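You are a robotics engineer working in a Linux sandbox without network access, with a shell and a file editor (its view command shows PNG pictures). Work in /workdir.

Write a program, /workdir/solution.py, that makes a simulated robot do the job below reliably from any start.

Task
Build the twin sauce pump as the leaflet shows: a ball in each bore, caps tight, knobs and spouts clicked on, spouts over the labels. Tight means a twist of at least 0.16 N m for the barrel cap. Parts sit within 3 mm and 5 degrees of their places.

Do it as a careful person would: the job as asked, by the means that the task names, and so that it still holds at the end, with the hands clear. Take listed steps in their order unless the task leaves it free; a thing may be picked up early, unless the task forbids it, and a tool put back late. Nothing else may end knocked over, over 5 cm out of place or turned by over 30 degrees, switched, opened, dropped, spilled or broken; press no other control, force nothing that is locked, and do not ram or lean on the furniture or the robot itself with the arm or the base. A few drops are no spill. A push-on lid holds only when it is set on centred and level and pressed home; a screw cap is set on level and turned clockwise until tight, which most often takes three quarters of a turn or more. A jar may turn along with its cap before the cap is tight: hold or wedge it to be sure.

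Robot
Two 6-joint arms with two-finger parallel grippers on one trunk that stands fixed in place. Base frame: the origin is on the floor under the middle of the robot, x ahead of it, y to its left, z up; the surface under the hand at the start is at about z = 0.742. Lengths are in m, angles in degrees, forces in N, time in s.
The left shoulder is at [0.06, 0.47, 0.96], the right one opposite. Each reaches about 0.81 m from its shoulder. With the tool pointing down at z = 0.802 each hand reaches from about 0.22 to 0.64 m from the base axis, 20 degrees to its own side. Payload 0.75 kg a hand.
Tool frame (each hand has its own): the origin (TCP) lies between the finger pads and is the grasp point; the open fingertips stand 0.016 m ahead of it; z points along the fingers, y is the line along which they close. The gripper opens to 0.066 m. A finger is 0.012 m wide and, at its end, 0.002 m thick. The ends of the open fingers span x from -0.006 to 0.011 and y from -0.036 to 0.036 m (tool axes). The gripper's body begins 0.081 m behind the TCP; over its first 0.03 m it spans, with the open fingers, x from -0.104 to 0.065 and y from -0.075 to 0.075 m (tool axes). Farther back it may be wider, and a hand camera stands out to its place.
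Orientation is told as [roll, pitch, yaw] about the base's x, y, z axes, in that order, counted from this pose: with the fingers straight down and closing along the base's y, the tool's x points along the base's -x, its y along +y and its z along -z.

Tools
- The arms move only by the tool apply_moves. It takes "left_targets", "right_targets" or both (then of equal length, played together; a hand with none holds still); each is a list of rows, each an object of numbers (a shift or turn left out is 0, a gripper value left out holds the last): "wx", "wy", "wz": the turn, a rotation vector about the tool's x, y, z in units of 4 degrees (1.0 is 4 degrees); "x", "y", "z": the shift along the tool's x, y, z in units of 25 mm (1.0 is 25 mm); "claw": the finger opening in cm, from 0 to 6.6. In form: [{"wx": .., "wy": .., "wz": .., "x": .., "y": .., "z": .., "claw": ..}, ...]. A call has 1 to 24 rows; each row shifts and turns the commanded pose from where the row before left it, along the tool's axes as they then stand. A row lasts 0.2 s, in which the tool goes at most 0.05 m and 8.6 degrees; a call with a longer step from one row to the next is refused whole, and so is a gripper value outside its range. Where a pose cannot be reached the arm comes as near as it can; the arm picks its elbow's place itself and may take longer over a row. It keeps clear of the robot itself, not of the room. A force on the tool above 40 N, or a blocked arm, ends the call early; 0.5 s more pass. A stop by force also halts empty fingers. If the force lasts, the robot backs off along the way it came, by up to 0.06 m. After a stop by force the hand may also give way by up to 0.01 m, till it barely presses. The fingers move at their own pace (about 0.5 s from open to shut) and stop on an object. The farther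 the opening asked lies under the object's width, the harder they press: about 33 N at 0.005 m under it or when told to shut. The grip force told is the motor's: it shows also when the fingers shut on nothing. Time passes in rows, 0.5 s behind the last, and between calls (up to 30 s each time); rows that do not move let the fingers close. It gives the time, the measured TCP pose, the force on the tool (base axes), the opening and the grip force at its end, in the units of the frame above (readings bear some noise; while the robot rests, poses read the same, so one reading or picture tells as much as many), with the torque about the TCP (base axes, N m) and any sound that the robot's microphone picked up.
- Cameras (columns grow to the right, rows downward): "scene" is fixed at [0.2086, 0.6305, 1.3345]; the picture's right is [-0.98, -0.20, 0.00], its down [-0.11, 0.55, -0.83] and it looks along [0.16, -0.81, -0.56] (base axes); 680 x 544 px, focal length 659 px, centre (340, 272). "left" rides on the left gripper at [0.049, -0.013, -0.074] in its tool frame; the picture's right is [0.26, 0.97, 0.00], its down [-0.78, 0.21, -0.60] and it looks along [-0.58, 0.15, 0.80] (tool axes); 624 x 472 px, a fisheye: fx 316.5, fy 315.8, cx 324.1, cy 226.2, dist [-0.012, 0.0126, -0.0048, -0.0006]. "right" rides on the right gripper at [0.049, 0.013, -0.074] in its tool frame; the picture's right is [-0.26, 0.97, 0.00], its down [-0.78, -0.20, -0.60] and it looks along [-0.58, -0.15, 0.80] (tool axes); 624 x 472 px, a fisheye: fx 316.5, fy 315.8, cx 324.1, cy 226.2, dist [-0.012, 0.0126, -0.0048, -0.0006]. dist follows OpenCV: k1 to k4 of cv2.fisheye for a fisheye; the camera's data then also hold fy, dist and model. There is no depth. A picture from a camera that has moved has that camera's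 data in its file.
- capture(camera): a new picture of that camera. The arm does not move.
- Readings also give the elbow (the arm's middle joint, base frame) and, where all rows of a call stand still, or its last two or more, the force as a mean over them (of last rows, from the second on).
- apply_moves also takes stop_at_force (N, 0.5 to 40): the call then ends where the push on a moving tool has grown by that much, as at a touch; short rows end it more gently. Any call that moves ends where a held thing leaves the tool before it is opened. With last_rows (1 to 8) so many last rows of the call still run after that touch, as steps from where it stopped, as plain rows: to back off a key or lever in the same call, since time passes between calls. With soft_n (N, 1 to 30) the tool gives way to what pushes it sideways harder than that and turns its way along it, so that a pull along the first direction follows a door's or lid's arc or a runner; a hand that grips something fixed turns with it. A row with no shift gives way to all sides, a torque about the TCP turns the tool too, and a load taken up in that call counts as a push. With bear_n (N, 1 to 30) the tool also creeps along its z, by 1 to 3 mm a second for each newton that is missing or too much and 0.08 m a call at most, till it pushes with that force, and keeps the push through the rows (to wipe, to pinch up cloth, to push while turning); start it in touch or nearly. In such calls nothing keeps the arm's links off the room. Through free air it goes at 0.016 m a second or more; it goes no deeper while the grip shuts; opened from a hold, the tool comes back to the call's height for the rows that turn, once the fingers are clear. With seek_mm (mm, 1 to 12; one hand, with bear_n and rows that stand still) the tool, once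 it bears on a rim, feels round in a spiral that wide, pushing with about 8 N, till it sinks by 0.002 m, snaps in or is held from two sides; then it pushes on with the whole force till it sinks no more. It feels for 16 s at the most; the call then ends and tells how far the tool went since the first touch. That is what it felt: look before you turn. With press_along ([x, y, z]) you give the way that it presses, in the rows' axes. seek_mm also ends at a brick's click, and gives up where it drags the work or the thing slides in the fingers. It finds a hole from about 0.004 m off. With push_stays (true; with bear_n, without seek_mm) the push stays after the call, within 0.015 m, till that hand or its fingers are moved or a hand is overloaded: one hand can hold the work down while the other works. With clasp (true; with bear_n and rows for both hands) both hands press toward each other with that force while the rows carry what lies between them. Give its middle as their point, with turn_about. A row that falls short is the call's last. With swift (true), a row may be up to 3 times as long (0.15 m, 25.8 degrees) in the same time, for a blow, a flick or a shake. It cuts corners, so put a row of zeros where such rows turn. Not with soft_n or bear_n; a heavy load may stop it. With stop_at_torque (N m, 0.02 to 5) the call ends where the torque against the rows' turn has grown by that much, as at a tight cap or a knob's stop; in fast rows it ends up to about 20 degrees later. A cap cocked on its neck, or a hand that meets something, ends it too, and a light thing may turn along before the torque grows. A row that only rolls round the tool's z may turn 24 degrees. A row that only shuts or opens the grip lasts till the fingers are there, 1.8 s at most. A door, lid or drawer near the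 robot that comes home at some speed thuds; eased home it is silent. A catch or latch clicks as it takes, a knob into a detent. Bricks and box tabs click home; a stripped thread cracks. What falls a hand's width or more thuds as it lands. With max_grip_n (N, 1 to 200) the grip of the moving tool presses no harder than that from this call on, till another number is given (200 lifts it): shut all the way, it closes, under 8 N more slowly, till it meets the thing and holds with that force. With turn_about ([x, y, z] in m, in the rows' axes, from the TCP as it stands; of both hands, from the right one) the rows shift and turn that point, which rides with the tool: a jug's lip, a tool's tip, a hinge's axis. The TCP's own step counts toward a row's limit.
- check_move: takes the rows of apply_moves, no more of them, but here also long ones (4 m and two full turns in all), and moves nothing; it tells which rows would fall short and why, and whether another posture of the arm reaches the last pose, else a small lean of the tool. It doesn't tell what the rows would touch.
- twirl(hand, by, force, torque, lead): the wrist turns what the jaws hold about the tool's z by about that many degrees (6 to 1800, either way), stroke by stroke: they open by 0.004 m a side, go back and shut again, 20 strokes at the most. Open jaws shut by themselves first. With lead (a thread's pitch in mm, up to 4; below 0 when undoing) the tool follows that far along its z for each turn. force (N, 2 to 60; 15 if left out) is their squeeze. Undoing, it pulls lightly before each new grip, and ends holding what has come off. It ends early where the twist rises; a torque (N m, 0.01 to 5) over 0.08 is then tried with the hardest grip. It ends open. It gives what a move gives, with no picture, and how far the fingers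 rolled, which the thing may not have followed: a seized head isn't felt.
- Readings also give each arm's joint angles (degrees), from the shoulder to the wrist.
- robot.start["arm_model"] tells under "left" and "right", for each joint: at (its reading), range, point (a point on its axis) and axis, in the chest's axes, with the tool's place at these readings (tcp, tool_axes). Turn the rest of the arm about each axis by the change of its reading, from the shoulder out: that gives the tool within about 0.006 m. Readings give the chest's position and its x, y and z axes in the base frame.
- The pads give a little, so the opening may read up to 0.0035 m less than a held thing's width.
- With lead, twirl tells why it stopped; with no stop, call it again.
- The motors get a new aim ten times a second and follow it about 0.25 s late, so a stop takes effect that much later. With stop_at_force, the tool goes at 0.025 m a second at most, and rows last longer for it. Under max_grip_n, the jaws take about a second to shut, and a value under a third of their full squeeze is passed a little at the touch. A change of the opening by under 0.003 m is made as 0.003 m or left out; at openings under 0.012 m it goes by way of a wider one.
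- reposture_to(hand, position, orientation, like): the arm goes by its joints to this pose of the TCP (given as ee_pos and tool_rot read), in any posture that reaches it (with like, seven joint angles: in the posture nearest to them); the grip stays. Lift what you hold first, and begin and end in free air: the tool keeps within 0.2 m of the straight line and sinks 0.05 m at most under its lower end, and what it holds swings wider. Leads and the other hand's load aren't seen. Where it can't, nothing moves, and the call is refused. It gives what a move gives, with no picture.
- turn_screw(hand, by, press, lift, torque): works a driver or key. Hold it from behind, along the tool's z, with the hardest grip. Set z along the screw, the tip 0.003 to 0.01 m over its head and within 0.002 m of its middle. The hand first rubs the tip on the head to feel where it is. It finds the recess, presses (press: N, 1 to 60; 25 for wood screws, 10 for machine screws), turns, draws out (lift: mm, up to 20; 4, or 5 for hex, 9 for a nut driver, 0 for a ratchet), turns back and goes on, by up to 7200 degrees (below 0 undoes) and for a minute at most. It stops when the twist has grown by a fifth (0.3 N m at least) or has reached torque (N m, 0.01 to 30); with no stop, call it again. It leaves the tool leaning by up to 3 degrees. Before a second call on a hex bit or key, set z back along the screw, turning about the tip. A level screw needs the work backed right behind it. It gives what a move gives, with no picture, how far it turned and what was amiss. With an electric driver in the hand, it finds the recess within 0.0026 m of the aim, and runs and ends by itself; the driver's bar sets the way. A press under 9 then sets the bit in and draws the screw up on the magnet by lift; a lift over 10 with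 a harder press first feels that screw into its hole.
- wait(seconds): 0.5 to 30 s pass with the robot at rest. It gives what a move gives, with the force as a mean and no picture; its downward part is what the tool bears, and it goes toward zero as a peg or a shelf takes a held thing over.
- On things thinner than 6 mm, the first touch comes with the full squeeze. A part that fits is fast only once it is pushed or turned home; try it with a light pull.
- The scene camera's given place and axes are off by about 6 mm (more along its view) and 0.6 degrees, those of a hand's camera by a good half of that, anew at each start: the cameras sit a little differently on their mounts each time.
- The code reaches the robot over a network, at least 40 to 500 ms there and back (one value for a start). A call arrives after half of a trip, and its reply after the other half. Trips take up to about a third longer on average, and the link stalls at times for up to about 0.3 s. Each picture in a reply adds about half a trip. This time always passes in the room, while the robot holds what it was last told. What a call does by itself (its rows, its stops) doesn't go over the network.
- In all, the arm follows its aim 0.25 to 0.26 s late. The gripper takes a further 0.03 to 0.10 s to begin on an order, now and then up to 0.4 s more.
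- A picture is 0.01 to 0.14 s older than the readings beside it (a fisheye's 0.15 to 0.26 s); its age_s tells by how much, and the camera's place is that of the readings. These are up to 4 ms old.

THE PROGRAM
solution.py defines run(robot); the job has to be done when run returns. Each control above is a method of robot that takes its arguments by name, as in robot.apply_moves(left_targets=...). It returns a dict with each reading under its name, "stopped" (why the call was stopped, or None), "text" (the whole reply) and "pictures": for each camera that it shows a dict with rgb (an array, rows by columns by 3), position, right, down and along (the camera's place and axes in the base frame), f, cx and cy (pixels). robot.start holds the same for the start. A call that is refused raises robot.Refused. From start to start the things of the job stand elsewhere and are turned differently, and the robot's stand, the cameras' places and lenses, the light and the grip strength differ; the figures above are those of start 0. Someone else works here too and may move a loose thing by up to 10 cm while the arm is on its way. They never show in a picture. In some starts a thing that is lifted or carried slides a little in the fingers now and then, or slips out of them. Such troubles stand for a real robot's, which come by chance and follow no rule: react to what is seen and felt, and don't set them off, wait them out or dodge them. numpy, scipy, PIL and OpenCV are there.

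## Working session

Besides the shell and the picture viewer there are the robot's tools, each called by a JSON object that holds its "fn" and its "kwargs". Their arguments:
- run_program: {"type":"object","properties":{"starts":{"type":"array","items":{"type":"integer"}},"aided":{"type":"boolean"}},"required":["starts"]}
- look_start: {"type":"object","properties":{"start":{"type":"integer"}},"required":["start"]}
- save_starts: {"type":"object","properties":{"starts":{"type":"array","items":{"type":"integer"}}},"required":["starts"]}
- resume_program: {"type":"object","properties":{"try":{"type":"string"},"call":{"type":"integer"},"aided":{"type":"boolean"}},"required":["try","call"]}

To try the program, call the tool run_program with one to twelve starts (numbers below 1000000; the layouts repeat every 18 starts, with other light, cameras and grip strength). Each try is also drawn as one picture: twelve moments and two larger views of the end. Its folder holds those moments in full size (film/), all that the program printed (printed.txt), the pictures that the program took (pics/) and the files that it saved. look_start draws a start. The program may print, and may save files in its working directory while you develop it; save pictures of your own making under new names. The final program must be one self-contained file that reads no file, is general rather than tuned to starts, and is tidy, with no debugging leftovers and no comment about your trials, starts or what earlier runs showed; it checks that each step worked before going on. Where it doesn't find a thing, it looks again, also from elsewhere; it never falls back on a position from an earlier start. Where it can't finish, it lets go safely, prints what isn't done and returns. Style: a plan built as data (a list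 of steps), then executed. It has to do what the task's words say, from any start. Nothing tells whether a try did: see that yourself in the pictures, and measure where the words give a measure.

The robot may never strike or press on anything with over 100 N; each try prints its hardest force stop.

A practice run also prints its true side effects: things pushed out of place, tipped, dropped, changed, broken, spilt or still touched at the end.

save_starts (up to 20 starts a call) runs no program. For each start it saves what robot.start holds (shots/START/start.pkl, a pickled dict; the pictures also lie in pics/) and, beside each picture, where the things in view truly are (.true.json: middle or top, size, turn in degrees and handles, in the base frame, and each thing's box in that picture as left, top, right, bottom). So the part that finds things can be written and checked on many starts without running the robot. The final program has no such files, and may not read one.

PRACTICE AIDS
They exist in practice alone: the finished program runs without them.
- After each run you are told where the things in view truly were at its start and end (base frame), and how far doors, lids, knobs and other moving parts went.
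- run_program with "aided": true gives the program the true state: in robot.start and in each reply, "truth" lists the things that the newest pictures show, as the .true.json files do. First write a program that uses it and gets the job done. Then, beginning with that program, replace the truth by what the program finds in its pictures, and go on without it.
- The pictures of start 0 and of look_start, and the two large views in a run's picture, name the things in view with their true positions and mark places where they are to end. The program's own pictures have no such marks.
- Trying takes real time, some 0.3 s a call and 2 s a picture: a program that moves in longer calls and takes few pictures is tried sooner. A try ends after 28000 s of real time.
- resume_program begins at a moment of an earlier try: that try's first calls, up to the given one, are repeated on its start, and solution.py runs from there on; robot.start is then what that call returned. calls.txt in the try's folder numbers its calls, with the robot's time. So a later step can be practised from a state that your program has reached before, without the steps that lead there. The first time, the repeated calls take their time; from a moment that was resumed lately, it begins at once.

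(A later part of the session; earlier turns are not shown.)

```bash
cd /workdir && cat src/a_geometry.py src/b_shapes.py src/g_grips.py
```

```text
"""Builds the twin sauce pump with two soft arms and their hand cameras.

All work is planned in the station frame: its origin lies on the mat under the middle of the pump's
plate, x points from the labels to the barrels and y to the ketchup side. Each arm is calibrated
against the pump by its own camera. Lengths are in m, angles in radians unless they are named.
"""
from contextlib import suppress
from dataclasses import dataclass, replace
from functools import cached_property

import cv2
import numpy as np
from scipy.optimize import least_squares
from scipy.spatial.transform import Rotation

MM = 0.001
DEG = np.pi / 180
X, Y, Z = np.eye(3)


class Trouble(Exception):
    """A step did not go as planned."""


# ---------------------------------------------------------------------------------------------
# Poses (4 x 4 matrices)
# ---------------------------------------------------------------------------------------------

def unit(v):
    return v / (np.linalg.norm(v, axis=-1, keepdims=True) + 1e-12)


def turn(vector):
    """The rotation matrix of a rotation vector."""
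    return cv2.Rodrigues(np.asarray(vector, float))[0]


def pose(place=(0, 0, 0), axes=np.eye(3)):
    frame = np.eye(4)
    frame[:3, :3], frame[:3, 3] = axes, place
    return frame


def spun(vector):
    return pose(axes=turn(vector))


def inverse(frame):
    return pose(-frame[:3, :3].T @ frame[:3, 3], frame[:3, :3].T)


def placed(frame, points):
    return np.asarray(points, float) @ frame[:3, :3].T + frame[:3, 3]


def nudge(step):
    """The pose of a shift and a rotation vector."""
    return pose(step[:3], turn(step[3:]))


def between(start, end):
    """The step for which start @ nudge(step) is end."""
    change = inverse(start) @ end
    return np.r_[change[:3, 3], Rotation.from_matrix(change[:3, :3]).as_rotvec()]


def raised(frame, height):
    return pose(height * Z) @ frame


def swivelled(frame, point, by):
    """The pose turned about the vertical through one of its points."""
    return pose(placed(frame, point), turn(by * Z) @ frame[:3, :3]) @ pose(-point)


def angle(a, b):
    return np.arccos(np.clip(unit(a) @ unit(b), -1, 1))


def yaw(frame):
    return np.arctan2(frame[1, 0], frame[0, 0])


def wrapped(angles):
    return (angles + np.pi) % (2 * np.pi) - np.pi


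def aligning(a, b):
    """The smallest rotation that takes direction a to direction b."""
    return turn(unit(np.cross(a, b)) * angle(a, b))


def levelled(frame, point=np.zeros(3)):
    """The pose turned upright about one of its points."""
    return pose(placed(frame, point), aligning(frame[:3, 2], Z) @ frame[:3, :3]) @ pose(-point)


def pointing(place, heading, lean=0.0, roll=0.0):
    """A tool pose: fingers down, leaning toward the heading, rolled about their own length."""
    return pose(place, turn(heading * Z) @ turn((np.pi - lean) * Y) @ turn(roll * Z))


# ---------------------------------------------------------------------------------------------
# Shapes
# ---------------------------------------------------------------------------------------------

def along(a, b, spacing):
    count = max(2, int(np.linalg.norm(b - a) / spacing))
    shares = (np.arange(count) + 0.5) / count
    return a + shares[:, None] * (b - a), np.tile(unit(b - a), (count, 1))


def around(centre, axis, radius, spacing):
    u = unit(np.cross(axis, X if abs(axis[0]) < 0.9 else Y))
    v = np.cross(axis, u)
    angles = np.linspace(0, 2 * np.pi, max(12, int(2 * np.pi * radius / spacing)), endpoint=False)
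    cos, sin = np.cos(angles)[:, None], np.sin(angles)[:, None]
    return centre + radius * (cos * u + sin * v), cos * v - sin * u


class Shape:
    """The edges and solids of a thing in its own frame, given in mm.

    rings: level circles (x, y, z, radius); lines: pairs of ends; tubes: solid cylinders (end, end,
    radius); cores: cylinders that hide what is behind them but show no edge. Of a ragged thing
    only the silhouette counts.
    """

    def __init__(self, rings=(), lines=(), tubes=(), cores=(), spacing=2.0, ragged=False):
        self.spacing, self.ragged = spacing * MM, ragged
        self.edges = [around(np.array(ring[:3]) * MM, Z, ring[3] * MM, self.spacing) for ring in rings]
        self.edges += [along(np.array(a) * MM, np.array(b) * MM, self.spacing) for a, b in lines]
        self.tubes = [(np.array(a) * MM, np.array(b) * MM, r * MM) for a, b, r in tubes]
        self.solids = self.tubes + [(np.array(a) * MM, np.array(b) * MM, r * MM) for a, b, r in cores]
        self.skin = np.vstack([around(centre, unit(b - a), radius, 8 * MM)[0] for a, b, radius in self.solids
                               for centre in np.linspace(a, b, int(np.linalg.norm(b - a) / 0.015) + 2)])
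        self.middle = (self.skin.min(0) + self.skin.max(0)) / 2
        self.span = np.linalg.norm(self.skin - self.middle, axis=1).max()

    def outline(self, eye):
        """Points on the edges seen from the eye, and the edges' directions there."""
        edges = list(self.edges)
        for a, b, radius in self.tubes:
            axis = unit(b - a)
            offset = eye - a - axis * ((eye - a) @ axis)
            cos = radius / np.linalg.norm(offset)
            if cos < 0.95:
                for side in (-1, 1):
                    out = cos * unit(offset) + side * np.sqrt(1 - cos ** 2) * np.cross(axis, unit(offset))
                    edges.append(along(a + radius * out, b + radius * out, self.spacing))
        points, tangents = (np.vstack(column) for column in zip(*edges))
        seen = ~self.hides(2 * points - eye if self.ragged else points, eye, -0.5 * MM)
        return points[seen], tangents[seen]

    def patches(self, eye):
        """Points that are seen on the thing, and points that are seen just beside it."""
        sight = unit(self.middle - eye)
        u = unit(np.cross(sight, [0.6, 0.8, 0]))
        ticks = np.linspace(-1, 1, 19) * (self.span + 5 * MM)
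        points = self.middle + (ticks[:, None, None] * u + ticks[:, None] * np.cross(sight, u)).reshape(-1, 3)
        behind = eye + 2 * (points - eye)
        on, fringe, near = (self.hides(behind, eye, margin * MM) for margin in (-0.5, 1, 5))
        return points[on], points[near & ~fringe]

    def posts(self, frame):
        """Upright cylinders (x, y, radius, top) that cover the thing."""
        posts = []
        for a, b, radius in self.solids:
            a, b = placed(frame, [a, b])
            slant = np.hypot(*(b - a)[:2])
            rise = radius * slant / np.linalg.norm(b - a)
            centres = np.linspace(a, b, int(slant / radius) + 2) if slant > 2 * MM else [max(a, b, key=lambda c: c[2])]
            posts += [(*centre[:2], radius, centre[2] + rise) for centre in centres]
        return posts

    def gap(self, points):
        """About how near these points come to the thing."""
        gaps = []
        for a, b, radius in self.solids:
            offsets, axis = points - (a + b) / 2, unit(b - a)
            heights = offsets @ axis
            sideways = np.linalg.norm(offsets - heights[:, None] * axis, axis=1) - radius
            gaps.append(np.maximum(sideways, np.abs(heights) - np.linalg.norm(b - a) / 2).min())
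        return min(gaps)

    def hides(self, points, eye, margin):
        """Which of the points lie behind a solid that is grown by the margin."""
        hidden = np.zeros(len(points), bool)
        sight = eye - points
        for a, b, radius in self.solids:
            axis, length = unit(b - a), np.linalg.norm(b - a)
            height, climb = (points - a) @ axis, sight @ axis + 1e-12
            start, run = points - a - height[:, None] * axis, sight - climb[:, None] * axis
            square, mixed = (run ** 2).sum(1) + 1e-12, (start * run).sum(1)
            root = mixed ** 2 - square * ((start ** 2).sum(1) - (radius + margin) ** 2)
            half = np.sqrt(np.maximum(root, 0))
            low, high = (-margin - height) / climb, (length + margin - height) / climb
            enter = np.maximum(np.maximum((-mixed - half) / square, np.minimum(low, high)), 0)
            leave = np.minimum(np.minimum((-mixed + half) / square, np.maximum(low, high)), 1)
            hidden |= (root > 0) & (leave > enter)
        return hidden


def post(bottom, top, radius, x=0, y=0):
    return (x, y, bottom), (x, y, top), radius


def rectangle(x0, x1, y0, y1, z):
    corners = [(x0, y0, z), (x1, y0, z), (x1, y1, z), (x0, y1, z)]
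    return list(zip(corners, corners[1:] + corners[:1]))



# ---------------------------------------------------------------------------------------------
# Choosing how to hold a part and where to put it down on the way
# ---------------------------------------------------------------------------------------------

HEADINGS = np.arange(0, 360, 15) * DEG
SUMS = np.add.outer(range(len(HEADINGS)), range(len(HEADINGS))) % len(HEADINGS)
LEANS = np.array([0, 10, -10, 18, -18, 26, -26, 33, -33, 40, -40, 46, 52]) * DEG
OVER = 36 * MM              # the pads look at a part from this far above its top
RELAY_COST = 4              # what it counts to put a part down and take it anew
TIPPING_TILT = 54 * DEG     # from here a loosely held part can be rolled onto its foot


@dataclass(eq=False)
class Part:
    kind: Kind
    pose: np.ndarray
    tumbled: bool = False       # it may lie in any way
    sure: bool = False          # two searches have found it at this place
    built: bool = False

    @property
    def place(self):
        return placed(self.pose, self.kind.grip * Z)

    @property
    def middle(self):
        return placed(self.pose, self.kind.shape.middle)

    @property
    def tilt(self):
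        return angle(self.pose[:3, 2], Z)

    @property
    def lying(self):
        return self.tilt > 25 * DEG

    @property
    def top(self):
        return placed(self.pose, self.kind.shape.skin)[:, 2].max()


@dataclass
class Move:
    """A way for an arm to take a part and to bring it to a pose."""
    cost: float
    arm: Arm = None
    taking: np.ndarray = None       # the tool's poses
    setting: np.ndarray = None


def cheapest(moves):
    return min(moves, key=lambda move: move.cost, default=Move(np.inf))


def gape(kind, beside=6 * MM):
    return min(kind.width + 2 * beside * (0.7 if kind is BALL else 1), WIDEST)


def strain(lean, cant=0.0):
    """What it counts to lean the hand along its heading, and to cant it sideways."""
    return (lean / (24 * DEG)) ** 2 + (cant / (12 * DEG)) ** 2


def effort(arm, room, kind, tool, rise):
    """How awkward it is to hold a part at a tool pose and to rise from there; inf if it is impossible."""
    joints = arm.joints_for(tool)
    slack = min(arm.slack(tool), arm.slack(raised(tool, rise)))
    if slack < 0 or fingers_at(tool, gape(kind))[:, 2].min() < -1 * MM:
        return np.inf
    clearance = min(room.clearance(tool, gape(kind)), room.clearance(raised(tool, rise), gape(kind, 15 * MM)) - 2 * MM)
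    if clearance < -6 * MM:
        return np.inf
    shortfalls = (12 - clearance / MM) / 6, (3 - clearance / MM) / 1.5, (12 - slack / DEG) / 12, (52 - joints[2] / DEG) / 16
    return np.square(np.maximum(shortfalls, 0)).sum() + np.abs(joints[[3, 5]]) @ [0.3, 0.1]


class Site:
    """A place to take a part from or to bring it to. Its frame lies where the pads hold the part."""

    def __init__(self, room, kind, frame, rise, part=None):
        self.room, self.kind, self.frame, self.rise, self.part = room, kind, frame, rise, part
        cants = [0, 11, -11] if kind is BALL else [0, 14, -14, 20, -20, 26, -26] if part and part.lying else [0]
        self.slants = sorted(((lean, cant * DEG) for lean in LEANS for cant in cants), key=lambda slant: strain(*slant))
        self.known = {}

    @classmethod
    def of(cls, room, part, rise=0):
        axis = part.pose[:3, 2]
        axes = turn(np.arctan2(-axis[1], -axis[0]) * Z) if part.lying else part.pose[:3, :3]
        return cls(room, part.kind, pose(part.place, axes), max(rise, part.top + OVER - part.place[2]), part)

    @classmethod
    def finest(cls, room, part, arms):
        """The site of a loose part. Where a round one is hard to get at, the headings in between are tried too."""
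        site = cls.of(room, part)
        if part.kind is SPOUT or part.lying or site.easiest(arms).cost < RELAY_COST:
            return site
        others = [cls.of(room, replace(part, pose=part.pose @ spun(share * HEADINGS[1] * Z))) for share in (1 / 3, 2 / 3)]
        return min([site] + others, key=lambda site: site.easiest(arms).cost)

    def tool(self, index, lean, cant=0.0):
        slanted = spun(HEADINGS[index % len(HEADINGS)] * Z) @ spun(cant * X) @ pointing(np.zeros(3), 0, lean)
        return self.frame @ slanted @ pose(-HOLD)

    def misfit(self, tool):
        """0 where the jaws meet the part squarely on its round sides and pass it freely on their way down."""
        if self.part is None or (self.kind is not SPOUT and not self.part.lying):
            return 0
        if abs(tool[:3, 1] @ self.part.pose[:3, 2]) > np.sin(6.5 * DEG):
            return np.inf
        swept = np.vstack([fingers_at(raised(tool, lift), gape(self.kind, 5.5 * MM)) for lift in np.arange(0, 40, 5) * MM])
        gap = self.kind.shape.gap(placed(inverse(self.part.pose), swept))
        return max(3 - gap / (1.5 * MM), 0) ** 2 if gap > 1 * MM else np.inf

    def efforts(self, arm, lean, cant=0.0):
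        """The effort of a grip with this slant, for each heading."""
        if (arm, lean, cant) not in self.known:
            tools = [self.tool(k, lean, cant) for k in range(len(HEADINGS))]
            efforts = [effort(arm, self.room, self.kind, tool, self.rise) for tool in tools]
            self.known[arm, lean, cant] = np.array([cost + self.misfit(tool) if cost < np.inf else cost
                                                    for tool, cost in zip(tools, efforts)])
        return self.known[arm, lean, cant]

    def easiest(self, arms):
        """The easiest grip."""
        best = Move(np.inf)
        for slant in self.slants:
            for arm in arms:
                if strain(*slant) < best.cost:
                    efforts = self.efforts(arm, *slant)
                    best = cheapest([best, Move(strain(*slant) + efforts.min(), arm, self.tool(efforts.argmin(), *slant))])
        return best


def carries(arms, start, end, turns=range(len(HEADINGS)), bound=np.inf):
    """The easiest way from one site to another for each turn about the vertical, as far as it matters."""
    moves = [Move(np.inf)] * len(HEADINGS)
    for slant in start.slants:
        for arm in arms:
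            limit = min(bound, RELAY_COST / 4 + min(moves[k].cost for k in turns)) - strain(*slant)
            if limit <= 0 or start.efforts(arm, *slant).min() >= limit:
                continue
            costs = strain(*slant) + start.efforts(arm, *slant)[:, None] + end.efforts(arm, *slant)[SUMS]
            for k in turns:
                first = costs[:, k].argmin()
                if costs[first, k] < moves[k].cost:
                    moves[k] = Move(costs[first, k], arm, start.tool(first, *slant), end.tool(first + k, *slant))
    return moves


def direct(arms, start, end):
    """The easiest way from one site to another in one grip. A ball may be turned over on the way."""
    if start.kind is BALL:
        grips = [(start.easiest([arm]), end.easiest([arm])) for arm in arms]
        return cheapest(replace(first, cost=first.cost + last.cost, setting=last.taking) for first, last in grips)
    return cheapest(carries(arms, start, end, [0]) if start.kind is SPOUT else carries(arms, start, end))


def relay(arms, start, spots, onward):
    """The first leg of the easiest way by one of the spots; onward gives a spot's cost for each turn."""
    best = Move(np.inf)
    for spot in spots:
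        moves = carries(arms, start, spot, bound=best.cost - RELAY_COST)
        if cheapest(moves).cost < np.inf:
            best = cheapest([best] + [replace(move, cost=move.cost + RELAY_COST + rest) for move, rest in zip(moves, onward(spot))])
    return best


def onward_to(arms, end):
    def costs(spot):
        moves = carries(arms, spot, end)
        return [moves[-k].cost if end.kind is SPOUT else cheapest(moves).cost for k in range(len(HEADINGS))]
    return costs


def righting(arms, start, spots, onward):
    """The easiest way to take a lying part and to put it down tipped up far enough. Its turn there is chance."""
    tilt = start.part.tilt
    change, moves = min(tilt, np.clip(tilt - TIPPING_TILT, 60 * DEG, 90 * DEG)), {spot: Move(np.inf) for spot in spots}
    for first, sign in ((0, 1), (len(HEADINGS) // 2, -1)):
        for lean in LEANS[np.abs(LEANS - sign * change / 2) < 16 * DEG]:
            other = lean - sign * change
            for arm in arms:
                taking = start.efforts(arm, lean)[first] + ((lean + other) / (20 * DEG)) ** 2
                for spot in spots:
                    if taking < moves[spot].cost:
                        costs = taking + spot.efforts(arm, other)
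                        move = Move(costs.min(), arm, start.tool(first, lean), spot.tool(costs.argmin(), other))
                        moves[spot] = cheapest([moves[spot], move])
    best = Move(np.inf)
    for spot in sorted(spots, key=lambda spot: moves[spot].cost):
        if moves[spot].cost < best.cost:
            best = cheapest([best, replace(moves[spot], cost=moves[spot].cost + np.minimum(onward(spot), 8).mean())])
    return best


def onward_to_righting(arms):
    return lambda spot: np.min([spot.efforts(arm, 40 * DEG) for arm in arms], axis=0) + 3


def longest_stroke(arms, site):
    """The arm, the lean and the headings (as indices, clockwise) with which a cap is best turned."""
    best = (np.inf, None, 0, [])
    for lean in LEANS:
        for arm in arms:
            if strain(lean) >= best[0]:
                continue
            efforts = site.efforts(arm, lean)
            joints = [arm.joints_for(site.tool(k, lean)) for k in range(len(HEADINGS))]
            for first in np.flatnonzero(efforts < np.inf):
                stroke = [first]
                while len(stroke) < 22:
                    here, following = stroke[-1], (stroke[-1] - 1) % len(HEADINGS)
                    if efforts[following] == np.inf or np.abs(joints[following] - joints[here]).max() > 40 * DEG:
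                        break
                    stroke.append(following)
                    cost = strain(lean) + efforts[stroke].max() + 16 / (len(stroke) - 1)
                    if cost < best[0]:
                        best = (cost, arm, lean, list(stroke))
    return best[1:]
```

```bash
cd /workdir && cat dev/hook.py dev/t42.py dev/ed.py build.py; cat dev/lg.py
```

```text
# ======================= dev only =======================
import pickle, time, base64, zlib, copy, functools, traceback
np.set_printoptions(precision=1, suppress=True, linewidth=200)
LOG=dict(calls=[],looks=[],notes=[],snaps=[],fits=[],first=0)
SNAP=None; STOP=None; STACK=[]; STEP=[0]; B=[None]
def ncall(): return LOG['first']+len(LOG['calls'])
class Rec:
    def __init__(s,r):
        s.r=r; s.start=r.start; s.Refused=r.Refused; s.shots=0
        if SNAP:
            s.snap=pickle.loads(zlib.decompress(base64.b64decode(SNAP))); s.start=s.snap['start']; LOG['first']=s.snap['call']
        LOG['start']={**s.start,'pictures':{h:{k:v for k,v in p.items() if k!='rgb'} for h,p in s.start['pictures'].items()}}
    def __getattr__(s,n):
        f=getattr(s.r,n)
        def g(**kw):
            out=f(**kw)
            d={k:v for k,v in out.items() if k not in('pictures','text') and (k!='truth' or n=='capture')}; d['stack']=(STEP[0],*STACK)
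            if out['stopped'] or out.get('heard') or 'out of reach' in out['text']: d['text']=out['text']
            if out.get('heard') and out['heard']!='snap': print('   HEARD',ncall()+1,out['heard'],STACK)
            if n=='capture':
                s.shots+=1; d['cam']={k:v for k,v in out['pictures'][kw['camera']].items() if k!='rgb'}; d['shot']=s.shots
            LOG['calls'].append((n,kw,d)); return out
        return g
_look=Arm.look
def _logged(self):
    v=_look(self); st=B[0].station
    LOG['looks'].append(dict(tag='cal' if 'calibrate' in STACK else STACK[-2] if STACK[-1]=='measure' else STACK[-1],stack=(STEP[0],*STACK),hand=self.name,call=ncall(),shot=self.robot.shots,joints=self.joints.copy(),tool=v.tool.copy(),mount=self.mount(),opening=self.opening,cam=LOG['calls'][-1][2]['cam'],
        load=None if self.load is None else self.load.copy(),truth=LOG['calls'][-1][2].get('truth'),pump=st.pump.copy(),parts=[(p.kind.name,p.pose.copy(),p.built) for p in st.parts],held=st.parts.index(B[0].held) if B[0].held in st.parts else None))
    v.shot=self.robot.shots
    return v
Arm.look=_logged
def note(*a,**k): LOG['notes'].append((ncall(),a,k))
def traced(cls,name):
    f=getattr(cls,name)
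    @functools.wraps(f)
    def g(*a,**k):
        STACK.append(name)
        try: return f(*a,**k)
        finally: STACK.pop()
    setattr(cls,name,g)
for cls in (Builder,Station):
    for name,f in list(vars(cls).items()):
        if callable(f) and not isinstance(f,(staticmethod,classmethod)) and name[0]!='_' and name not in('room','others','loose','site','column','inspect'): traced(cls,name)
for name in('rise','lower','approach','swivel','bear','jaws'): traced(Arm,name)
PLAN=[(t,getattr(Builder,a.__name__),s) for t,a,s in PLAN]
KINDS_={k.name:k for k in [BALL,SPOUT,PLUNGER,SPRING,KNOB,*CAPS.values(),*COLLARS.values()]}
_fs=fit_shape
def fit_shape(shape,guess,views,*a,**k):
    f=_fs(shape,guess,views,*a,**k)
    LOG['fits'].append(dict(stack=(STEP[0],*STACK),name=next((n.split()[-1] for n,q in KINDS_.items() if q.shape is shape),'pump'),shot=getattr(views[0],'shot',None),guess=guess.copy(),pose=f.pose.copy(),match=f.match,count=f.count))
    return f
def state(b):
    st=b.station; skip=('robot','reply','first_picture','sightings','fingers')
    def conv(v):
        if isinstance(v,Part): return ('P',st.parts.index(v)) if v in st.parts else None
        if isinstance(v,Seat): return ('S',SEATS.index(v))
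        if isinstance(v,Arm): return ('A',st.arms.index(v))
        if isinstance(v,dict): return {conv(k):conv(x) for k,x in v.items()}
        if isinstance(v,set): return {conv(x) for x in v}
        if isinstance(v,list): return [conv(x) for x in v]
        return copy.deepcopy(v)
    return dict(label=STEP[0],call=ncall(),start=LOG['start'],arms=[{k:copy.deepcopy(v) for k,v in vars(a).items() if k not in skip} for a in st.arms],
        parts=[{**copy.deepcopy({k:v for k,v in vars(p).items() if k!='kind'}),'kind':p.kind.name} for p in st.parts],
        station={k:conv(v) for k,v in vars(st).items() if k not in('arms','parts')},builder={k:conv(v) for k,v in vars(b).items() if k not in('arms','station')})
def restore(b,d):
    st=b.station
    for a,s in zip(st.arms,d['arms']): vars(a).update(s); a.sightings=[None]*9
    st.parts=[Part(**{**p,'kind':KINDS_[p['kind']]}) for p in d['parts']]
    def conv(v):
        if isinstance(v,tuple) and len(v)==2 and isinstance(v[0],str) and v[0] in'PSA': return {'P':st.parts,'S':SEATS,'A':st.arms}[v[0]][v[1]]
        if isinstance(v,dict): return {conv(k):conv(x) for k,x in v.items()}
        if isinstance(v,set): return {conv(x) for x in v}
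        if isinstance(v,list): return [conv(x) for x in v]
        return v
    vars(st).update({k:conv(v) for k,v in d['station'].items()}); vars(b).update({k:conv(v) for k,v in d['builder'].items()})
_B=Builder
def Builder(robot):
    b=B[0]=_B(robot)
    if SNAP: restore(b,robot.snap)
    return b
_ct=carry_through
def carry_through(robot,builder,step):
    k=STEP[0]=PLAN.index(step)
    if (SNAP and k<robot.snap['label']) or (STOP and k>=STOP): return True
    if k: LOG['snaps'].append(state(builder))
    ok=_ct(robot,builder,step)
    if k==0: [note('errors',a.name,a.errors.copy()) for a in builder.arms]
    return ok
_rec=_B.recover
def _recover(self,*a):
    print('   at step',STEP[0],'call',ncall(),'shot',self.arms[0].robot.shots,LOG['calls'][-1][2]['stack'][1:]); return _rec(self,*a)
_B.recover=_recover
_run=run
def run(robot):
    robot=Rec(robot); t0=time.time()
    try: _run(robot)
    finally:
        print('calls',ncall(),'pics',robot.shots,'t %.0f'%LOG['calls'][-1][2].get('time_s',0),'cpu %.0f'%time.process_time(),'real %.0f'%(time.time()-t0))
        pickle.dump(LOG,open('log.pkl','wb'))
# dry run on a kinematic mock
from sol import *
import sol,pickle,sys,time,os
np.set_printoptions(precision=1,suppress=True,linewidth=200)
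KINDS_={k.name:k for k in [BALL,SPOUT,PLUNGER,SPRING,KNOB,*CAPS.values(),*COLLARS.values()]}
class Mock:
    class Refused(Exception): pass
    def __init__(s,start): s.start=start; s.n=0; s.rows=0; s.pics=0
def send(self,path,opening=None,rest=2,**o):
    self.robot.n+=1; self.robot.rows+=len(path)+rest
    for q in path: self.joints=np.clip(self.joints,q-DEAD_BAND,q+DEAD_BAND); self.aim=self.links(q)[-1]
    if opening is not None: self.opening=opening
Arm.send=send
def look(self): self.robot.pics+=1; return 1
Arm.look=look; Arm.bear=lambda s,p,f: setattr(s,'snapped',True)
Station.sight=lambda s,p,v: True; Station.track_pump=lambda s,v:None; Builder.holds=lambda s,a,p:True
sol.fit_shape=lambda sh,g,*a,**k: Fit(g,None,1,100)
def shut(self,arm,part): arm.opening=part.kind.width; arm.load=inverse(arm.tool)@part.pose
Builder.shut=shut
LOG=[]
FAIL=set()
def measure(s,arm,part):
    arm.look()
    if 'fail' in sys.argv[0:1]+[os.environ.get('F','')] and part.kind.name not in FAIL: FAIL.add(part.kind.name); raise Trouble('test')
Builder.measure=measure
_c=Builder.carry_out
def carry(self,part,move):
    q=[move.arm.joints_for(t)[2]/DEG for t in(move.taking,move.setting)]; l=[angle(t[:3,2],-Z)/DEG for t in(move.taking,move.setting)]; far=np.hypot(*(move.setting[:2,3]-[0,0]))
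    pump=abs(move.setting[0,3])<0.06 and abs(move.setting[1,3])<0.09
    if move.cost>2.5 or not pump: LOG.append('%s%s(%d,%d)%s c%.1f l%d/%d e%d/%d k%.0f'%(move.arm.name[0].upper(),part.kind.name.split()[-1],*part.place[:2]/MM,'' if pump else '>(%d,%d)'%tuple(move.setting[:2,3]/MM),move.cost,*l,*q,self.station.room(part).clearance(move.taking,gape(part.kind))/MM))
    return _c(self,part,move)
Builder.carry_out=carry
_r=Builder.roll_up
def roll(self,arm,part): _r(self,arm,part); part.pose=levelled(part.pose)@spun(np.random.uniform(-1,1)*Z)
Builder.roll_up=roll
def stroke(self,arm,tools):
    self.tt=getattr(self,'tt',0)
    if self.tt==0: LOG.append('screw %s l%d n%d'%(arm.name[0],angle(tools[0][:3,2],-Z)/DEG+.5,len(tools)))
    for c,t in enumerate(tools[1:],1):
        arm.glide(t); self.tt+=15
        if self.tt>=720:
            if c<=2: self.tt=0
            return c
Builder.stroke=stroke
for k in map(int,sys.argv[1:]):
    *parts,lf,errs,start=pickle.load(open('/workdir/tmp/L%d.pkl'%k,'rb')); r=Mock(start); b=Builder(r); st=b.station; st.leaflet=lf; st.parts=[Part(KINDS_[n],p) for n,p in parts]; np.random.seed(k)
    for a,e in zip(st.arms,errs): a.errors=e; a.sightings=[None]*9; a.joints=a.wish=a.joints_for(pointing(a.base*[1,1,0]+[0.21,-a.side*0.05,0.28],0))
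    LOG.clear(); t0=time.time(); ok=all(carry_through(r,b,s) for s in PLAN[1:])
    if not ok:
        seat=[s for s in SEATS if s not in b.seated][0]; p=b.loose(seat)[0]; room=st.room(p); print('   part',p.place/MM,p.tilt/DEG,np.arctan2(-p.pose[1,2],-p.pose[0,2])/DEG,'leaflet',np.array(lf)/MM,[(q.kind.name,((q.place-p.place)[:2]/MM).round().tolist()) for q in st.parts if 0<np.linalg.norm(q.place-p.place)<0.08])
        for nm,S in(('take',Site.of(room,p)),('seat',b.site(room,seat))):
          for a in st.arms:
            o=[]
            for l in LEANS:
                T=[S.tool(j,l) for j in range(24) if S.misfit(S.tool(j,l))<np.inf]; T=[t for t in T if min(a.slack(t),a.slack(raised(t,S.rise)))>0]
                if T: o.append('%d:%d f%.1f c%.0f'%(round(l/DEG),len(T),fingers_at(T[0],p.kind.width)[:,2].min()/MM,max(min(room.clearance(t,gape(p.kind)),room.clearance(raised(t,S.rise),gape(p.kind,15*MM))-4*MM) for t in T)/MM))
            print('   ',nm,a.name,' '.join(o))
    print(k,ok,'pump',(-st.arms[0].base[:2]+[0.06,0.47]).round(2).tolist(),'calls',r.n,'rows',r.rows,'pics',r.pics,'t%.0f'%(time.time()-t0),'; '.join(LOG),flush=True)
def edit(p,*pairs):
    p='/workdir/'+p; s=open(p).read()
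    for a,b in zip(pairs[::2],pairs[1::2]):
        assert s.count(a)==1,(s.count(a),a)
        s=s.replace(a,b)
    open(p,'w').write(s)
def between(p,a,b,new):
    p='/workdir/'+p; s=open(p).read(); assert s.count(a)==1,(s.count(a),a); i=s.index(a); j=s.index(b,i+1) if b else len(s)
    open(p,'w').write(s[:i]+new+s[j:])
import sys,glob,pickle,base64,zlib
parts=[open(f).read() for f in sorted(glob.glob('/workdir/src/*.py'))]
open('/workdir/dev/sol.py','w').write(''.join(parts))
extra=[]
for a in sys.argv[1:]:
    if '@' in a:
        run,label=a.split('@'); L=pickle.load(open(glob.glob(f'/workdir/runs/{run}*/log.pkl')[0],'rb'))
        d=[s for s in L['snaps'] if str(s['label'])==label][-1]; print('resume',glob.glob(f'/workdir/runs/{run}*')[0].split('/')[-1],'call',d['call'])
        extra.append('SNAP=%r\n'%base64.b64encode(zlib.compress(pickle.dumps(d))).decode())
    else: extra.append(open('/workdir/dev/'+a).read())
open('/workdir/solution.py','w').write(''.join(parts+extra))
from sol import *
import pickle,glob,ut,time
np.set_printoptions(precision=1,suppress=True,linewidth=220)
class FR: pass
class Run:
    def __init__(s,name):
        s.dir=sorted(glob.glob(f'/workdir/runs/{name}*' if name[-1]!='/' else f'/workdir/runs/{name[:-1]}'))[0]; s.L=pickle.load(open(s.dir+'/log.pkl','rb'))
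        s.files=sorted([f for f in glob.glob(s.dir+'/pics/*.png')],key=lambda f:int(f.split('/')[-1].split('_')[0]))
        s.files=s.files[len(s.files)-sum(c[0]=='capture' for c in s.L['calls']):]
        s.looks=s.L['looks']; s.calls=s.L['calls']; s.notes=s.L['notes']
    def arm(s,h):
        r=FR(); r.start=s.L.get('start0',s.L['start']); a=Arm(r,h)
        for n,x,k in s.notes:
            if x[0]=='errors' and x[1]==h: a.errors=x[2]
        return a
    def pic(s,l): return {**l['cam'],'rgb':cv2.imread(s.files[l['shot']-1])[:,:,::-1].copy()}
    def view(s,l,arm=None):
        if arm is None: return View(s.pic(l),l['tool'],l['mount'],l['opening'],l['joints'])
        return View(s.pic(l),arm.tool_at(l['joints']),arm.mount(),l['opening'],l['joints'])
def bgr(v,g=0.75): return np.ascontiguousarray((255*(v.rgb[:,:,::-1]/255.)**g).astype(np.uint8))
def crop(v,centre,half,out=400,shapes=(),g=0.75):
    c=v.project(centre); s=out/2/(half*316/np.linalg.norm(centre-v.eye))
    M=np.array([[s,0,out/2-s*c[0]],[0,s,out/2-s*c[1]]]); im=cv2.warpAffine(bgr(v,g),M,(out,out),flags=cv2.INTER_CUBIC)
    for sh,fr in shapes:
        p,_=sh.outline(placed(inverse(fr),v.eye)); px=v.project(placed(fr,p)); ok=v.shows(px)
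        for q,o in zip(px*s+M[:,2],ok): cv2.circle(im,(int(round(q[0]*4)),int(round(q[1]*4))),4,(0,255,0) if o else (255,128,0),-1,cv2.LINE_AA,2)
    return im
def rows_to(frame,rows):
    out=[]
    for r in rows:
        frame=frame@nudge(np.array([r.get(k,0)*0.025 for k in 'xyz']+[r.get(k,0)*4*DEG for k in('wx','wy','wz')])); out.append(frame)
    return out
def trace(R,h):
    a=R.arm(h); aim=a.aim; out=[]
    for i,(n,kw,d) in enumerate(R.calls):
        if h+'_targets' in kw:
            fr=rows_to(aim,kw[h+'_targets']); aim=fr[-1]; a.note(d)
            out.append((i,a.solve(aim),a.joints.copy(),d,len(fr)))
            if d['stopped']: aim=a.read
    return out
def arms007(name):
    R=Run(name); E=pickle.load(open('/workdir/dev/E007.pkl','rb')); A={}
    for h in('left','right'): A[h]=R.arm(h); A[h].errors=E[name,h]
    return R,A
def groups(name,tag):
    R,A=arms007(name); G={}
    for l in R.looks:
        if l['tag']==tag: G.setdefault(tuple(l['truth'][1]),(l['truth'][0],[]))[1].append(R.view(l,A[l['hand']]))
    return [(np.array(c),t,vs) for c,(t,vs) in G.items()]
def mosaic(vs,z=0,xr=(-0.3,0.32),yr=(-0.42,0.42),res=0.001,grid=0.05):
    xs=np.arange(xr[1],xr[0],-res); ys=np.arange(yr[1],yr[0],-res); P=np.stack(np.meshgrid(xs,ys,[z],indexing='ij'),-1)[:,:,0]
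    best=np.zeros(P.shape[:2]); im=np.zeros(P.shape,np.uint8)
    for v in vs:
        px=v.project(P); d=np.linalg.norm(P-v.eye,axis=2); q=v.shows(px)*(v.eye[2]/d)**3/d
        c=cv2.remap(bgr(v),px[...,0].astype(np.float32),px[...,1].astype(np.float32),cv2.INTER_CUBIC); im[q>best]=c[q>best]; best=np.maximum(best,q)
    for x in np.arange(np.ceil(xr[0]/grid)*grid,xr[1],grid):
        for y in np.arange(np.ceil(yr[0]/grid)*grid,yr[1],grid): cv2.drawMarker(im,(int(round((yr[1]-y)/res)),int(round((xr[1]-x)/res))),(0,255,0),0,5)
        cv2.putText(im,'%d'%round(x*1000),(0,int((xr[1]-x)/res)),0,0.4,(0,255,0),1)
    for y in np.arange(np.ceil(yr[0]/grid)*grid,yr[1],grid): cv2.putText(im,'%d'%round(y*1000),(int((yr[1]-y)/res)-12,im.shape[0]-4),0,0.4,(0,255,0),1)
    return im
KINDS_={k.name:k for k in [BALL,SPOUT,PLUNGER,SPRING,KNOB,*CAPS.values(),*COLLARS.values()]}
def station(R,label):
    d=[s for s in R.L['snaps'] if str(s['label'])==str(label)][-1]; r=FR(); r.start=d['start']; st=Station(r)
    for a,s in zip(st.arms,d['arms']): vars(a).update(s); a.sightings=[None]*9
    st.leaflet=d['leaflet']; st.parts=[Part(**{**p,'kind':KINDS_[p['kind']]}) for p in d['parts']]; return st
import lay
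SURVEYS={**{k:'010_start%d'%k for k in(0,3,5)},**{k:'027_start%d'%k for k in(1,2,4,6,7,8,9,12,13,14,15,16)}}
def survey(k):
    name=SURVEYS[k]; R=Run(name+'/'); A={h:R.arm(h) for h in('left','right')}
    vs=[R.view(l,A[l['hand']]) for l in R.looks if l['tag']=='cal']; O,T=lay.layout(k)
    return R,A,vs,[(t['name'],np.array(t['centre'])-O,t) for t in T]
```

```bash
cd /workdir; ls runs | tail -20
```

```text
027_start16
027_start2
027_start4
027_start6
027_start7
027_start8
027_start9
028_start0
029_start1
029_start3
029_start9
030_start0
030_start10
030_start11
030_start17
030_start2
030_start3
030_start5
030_start6
030_start7
```

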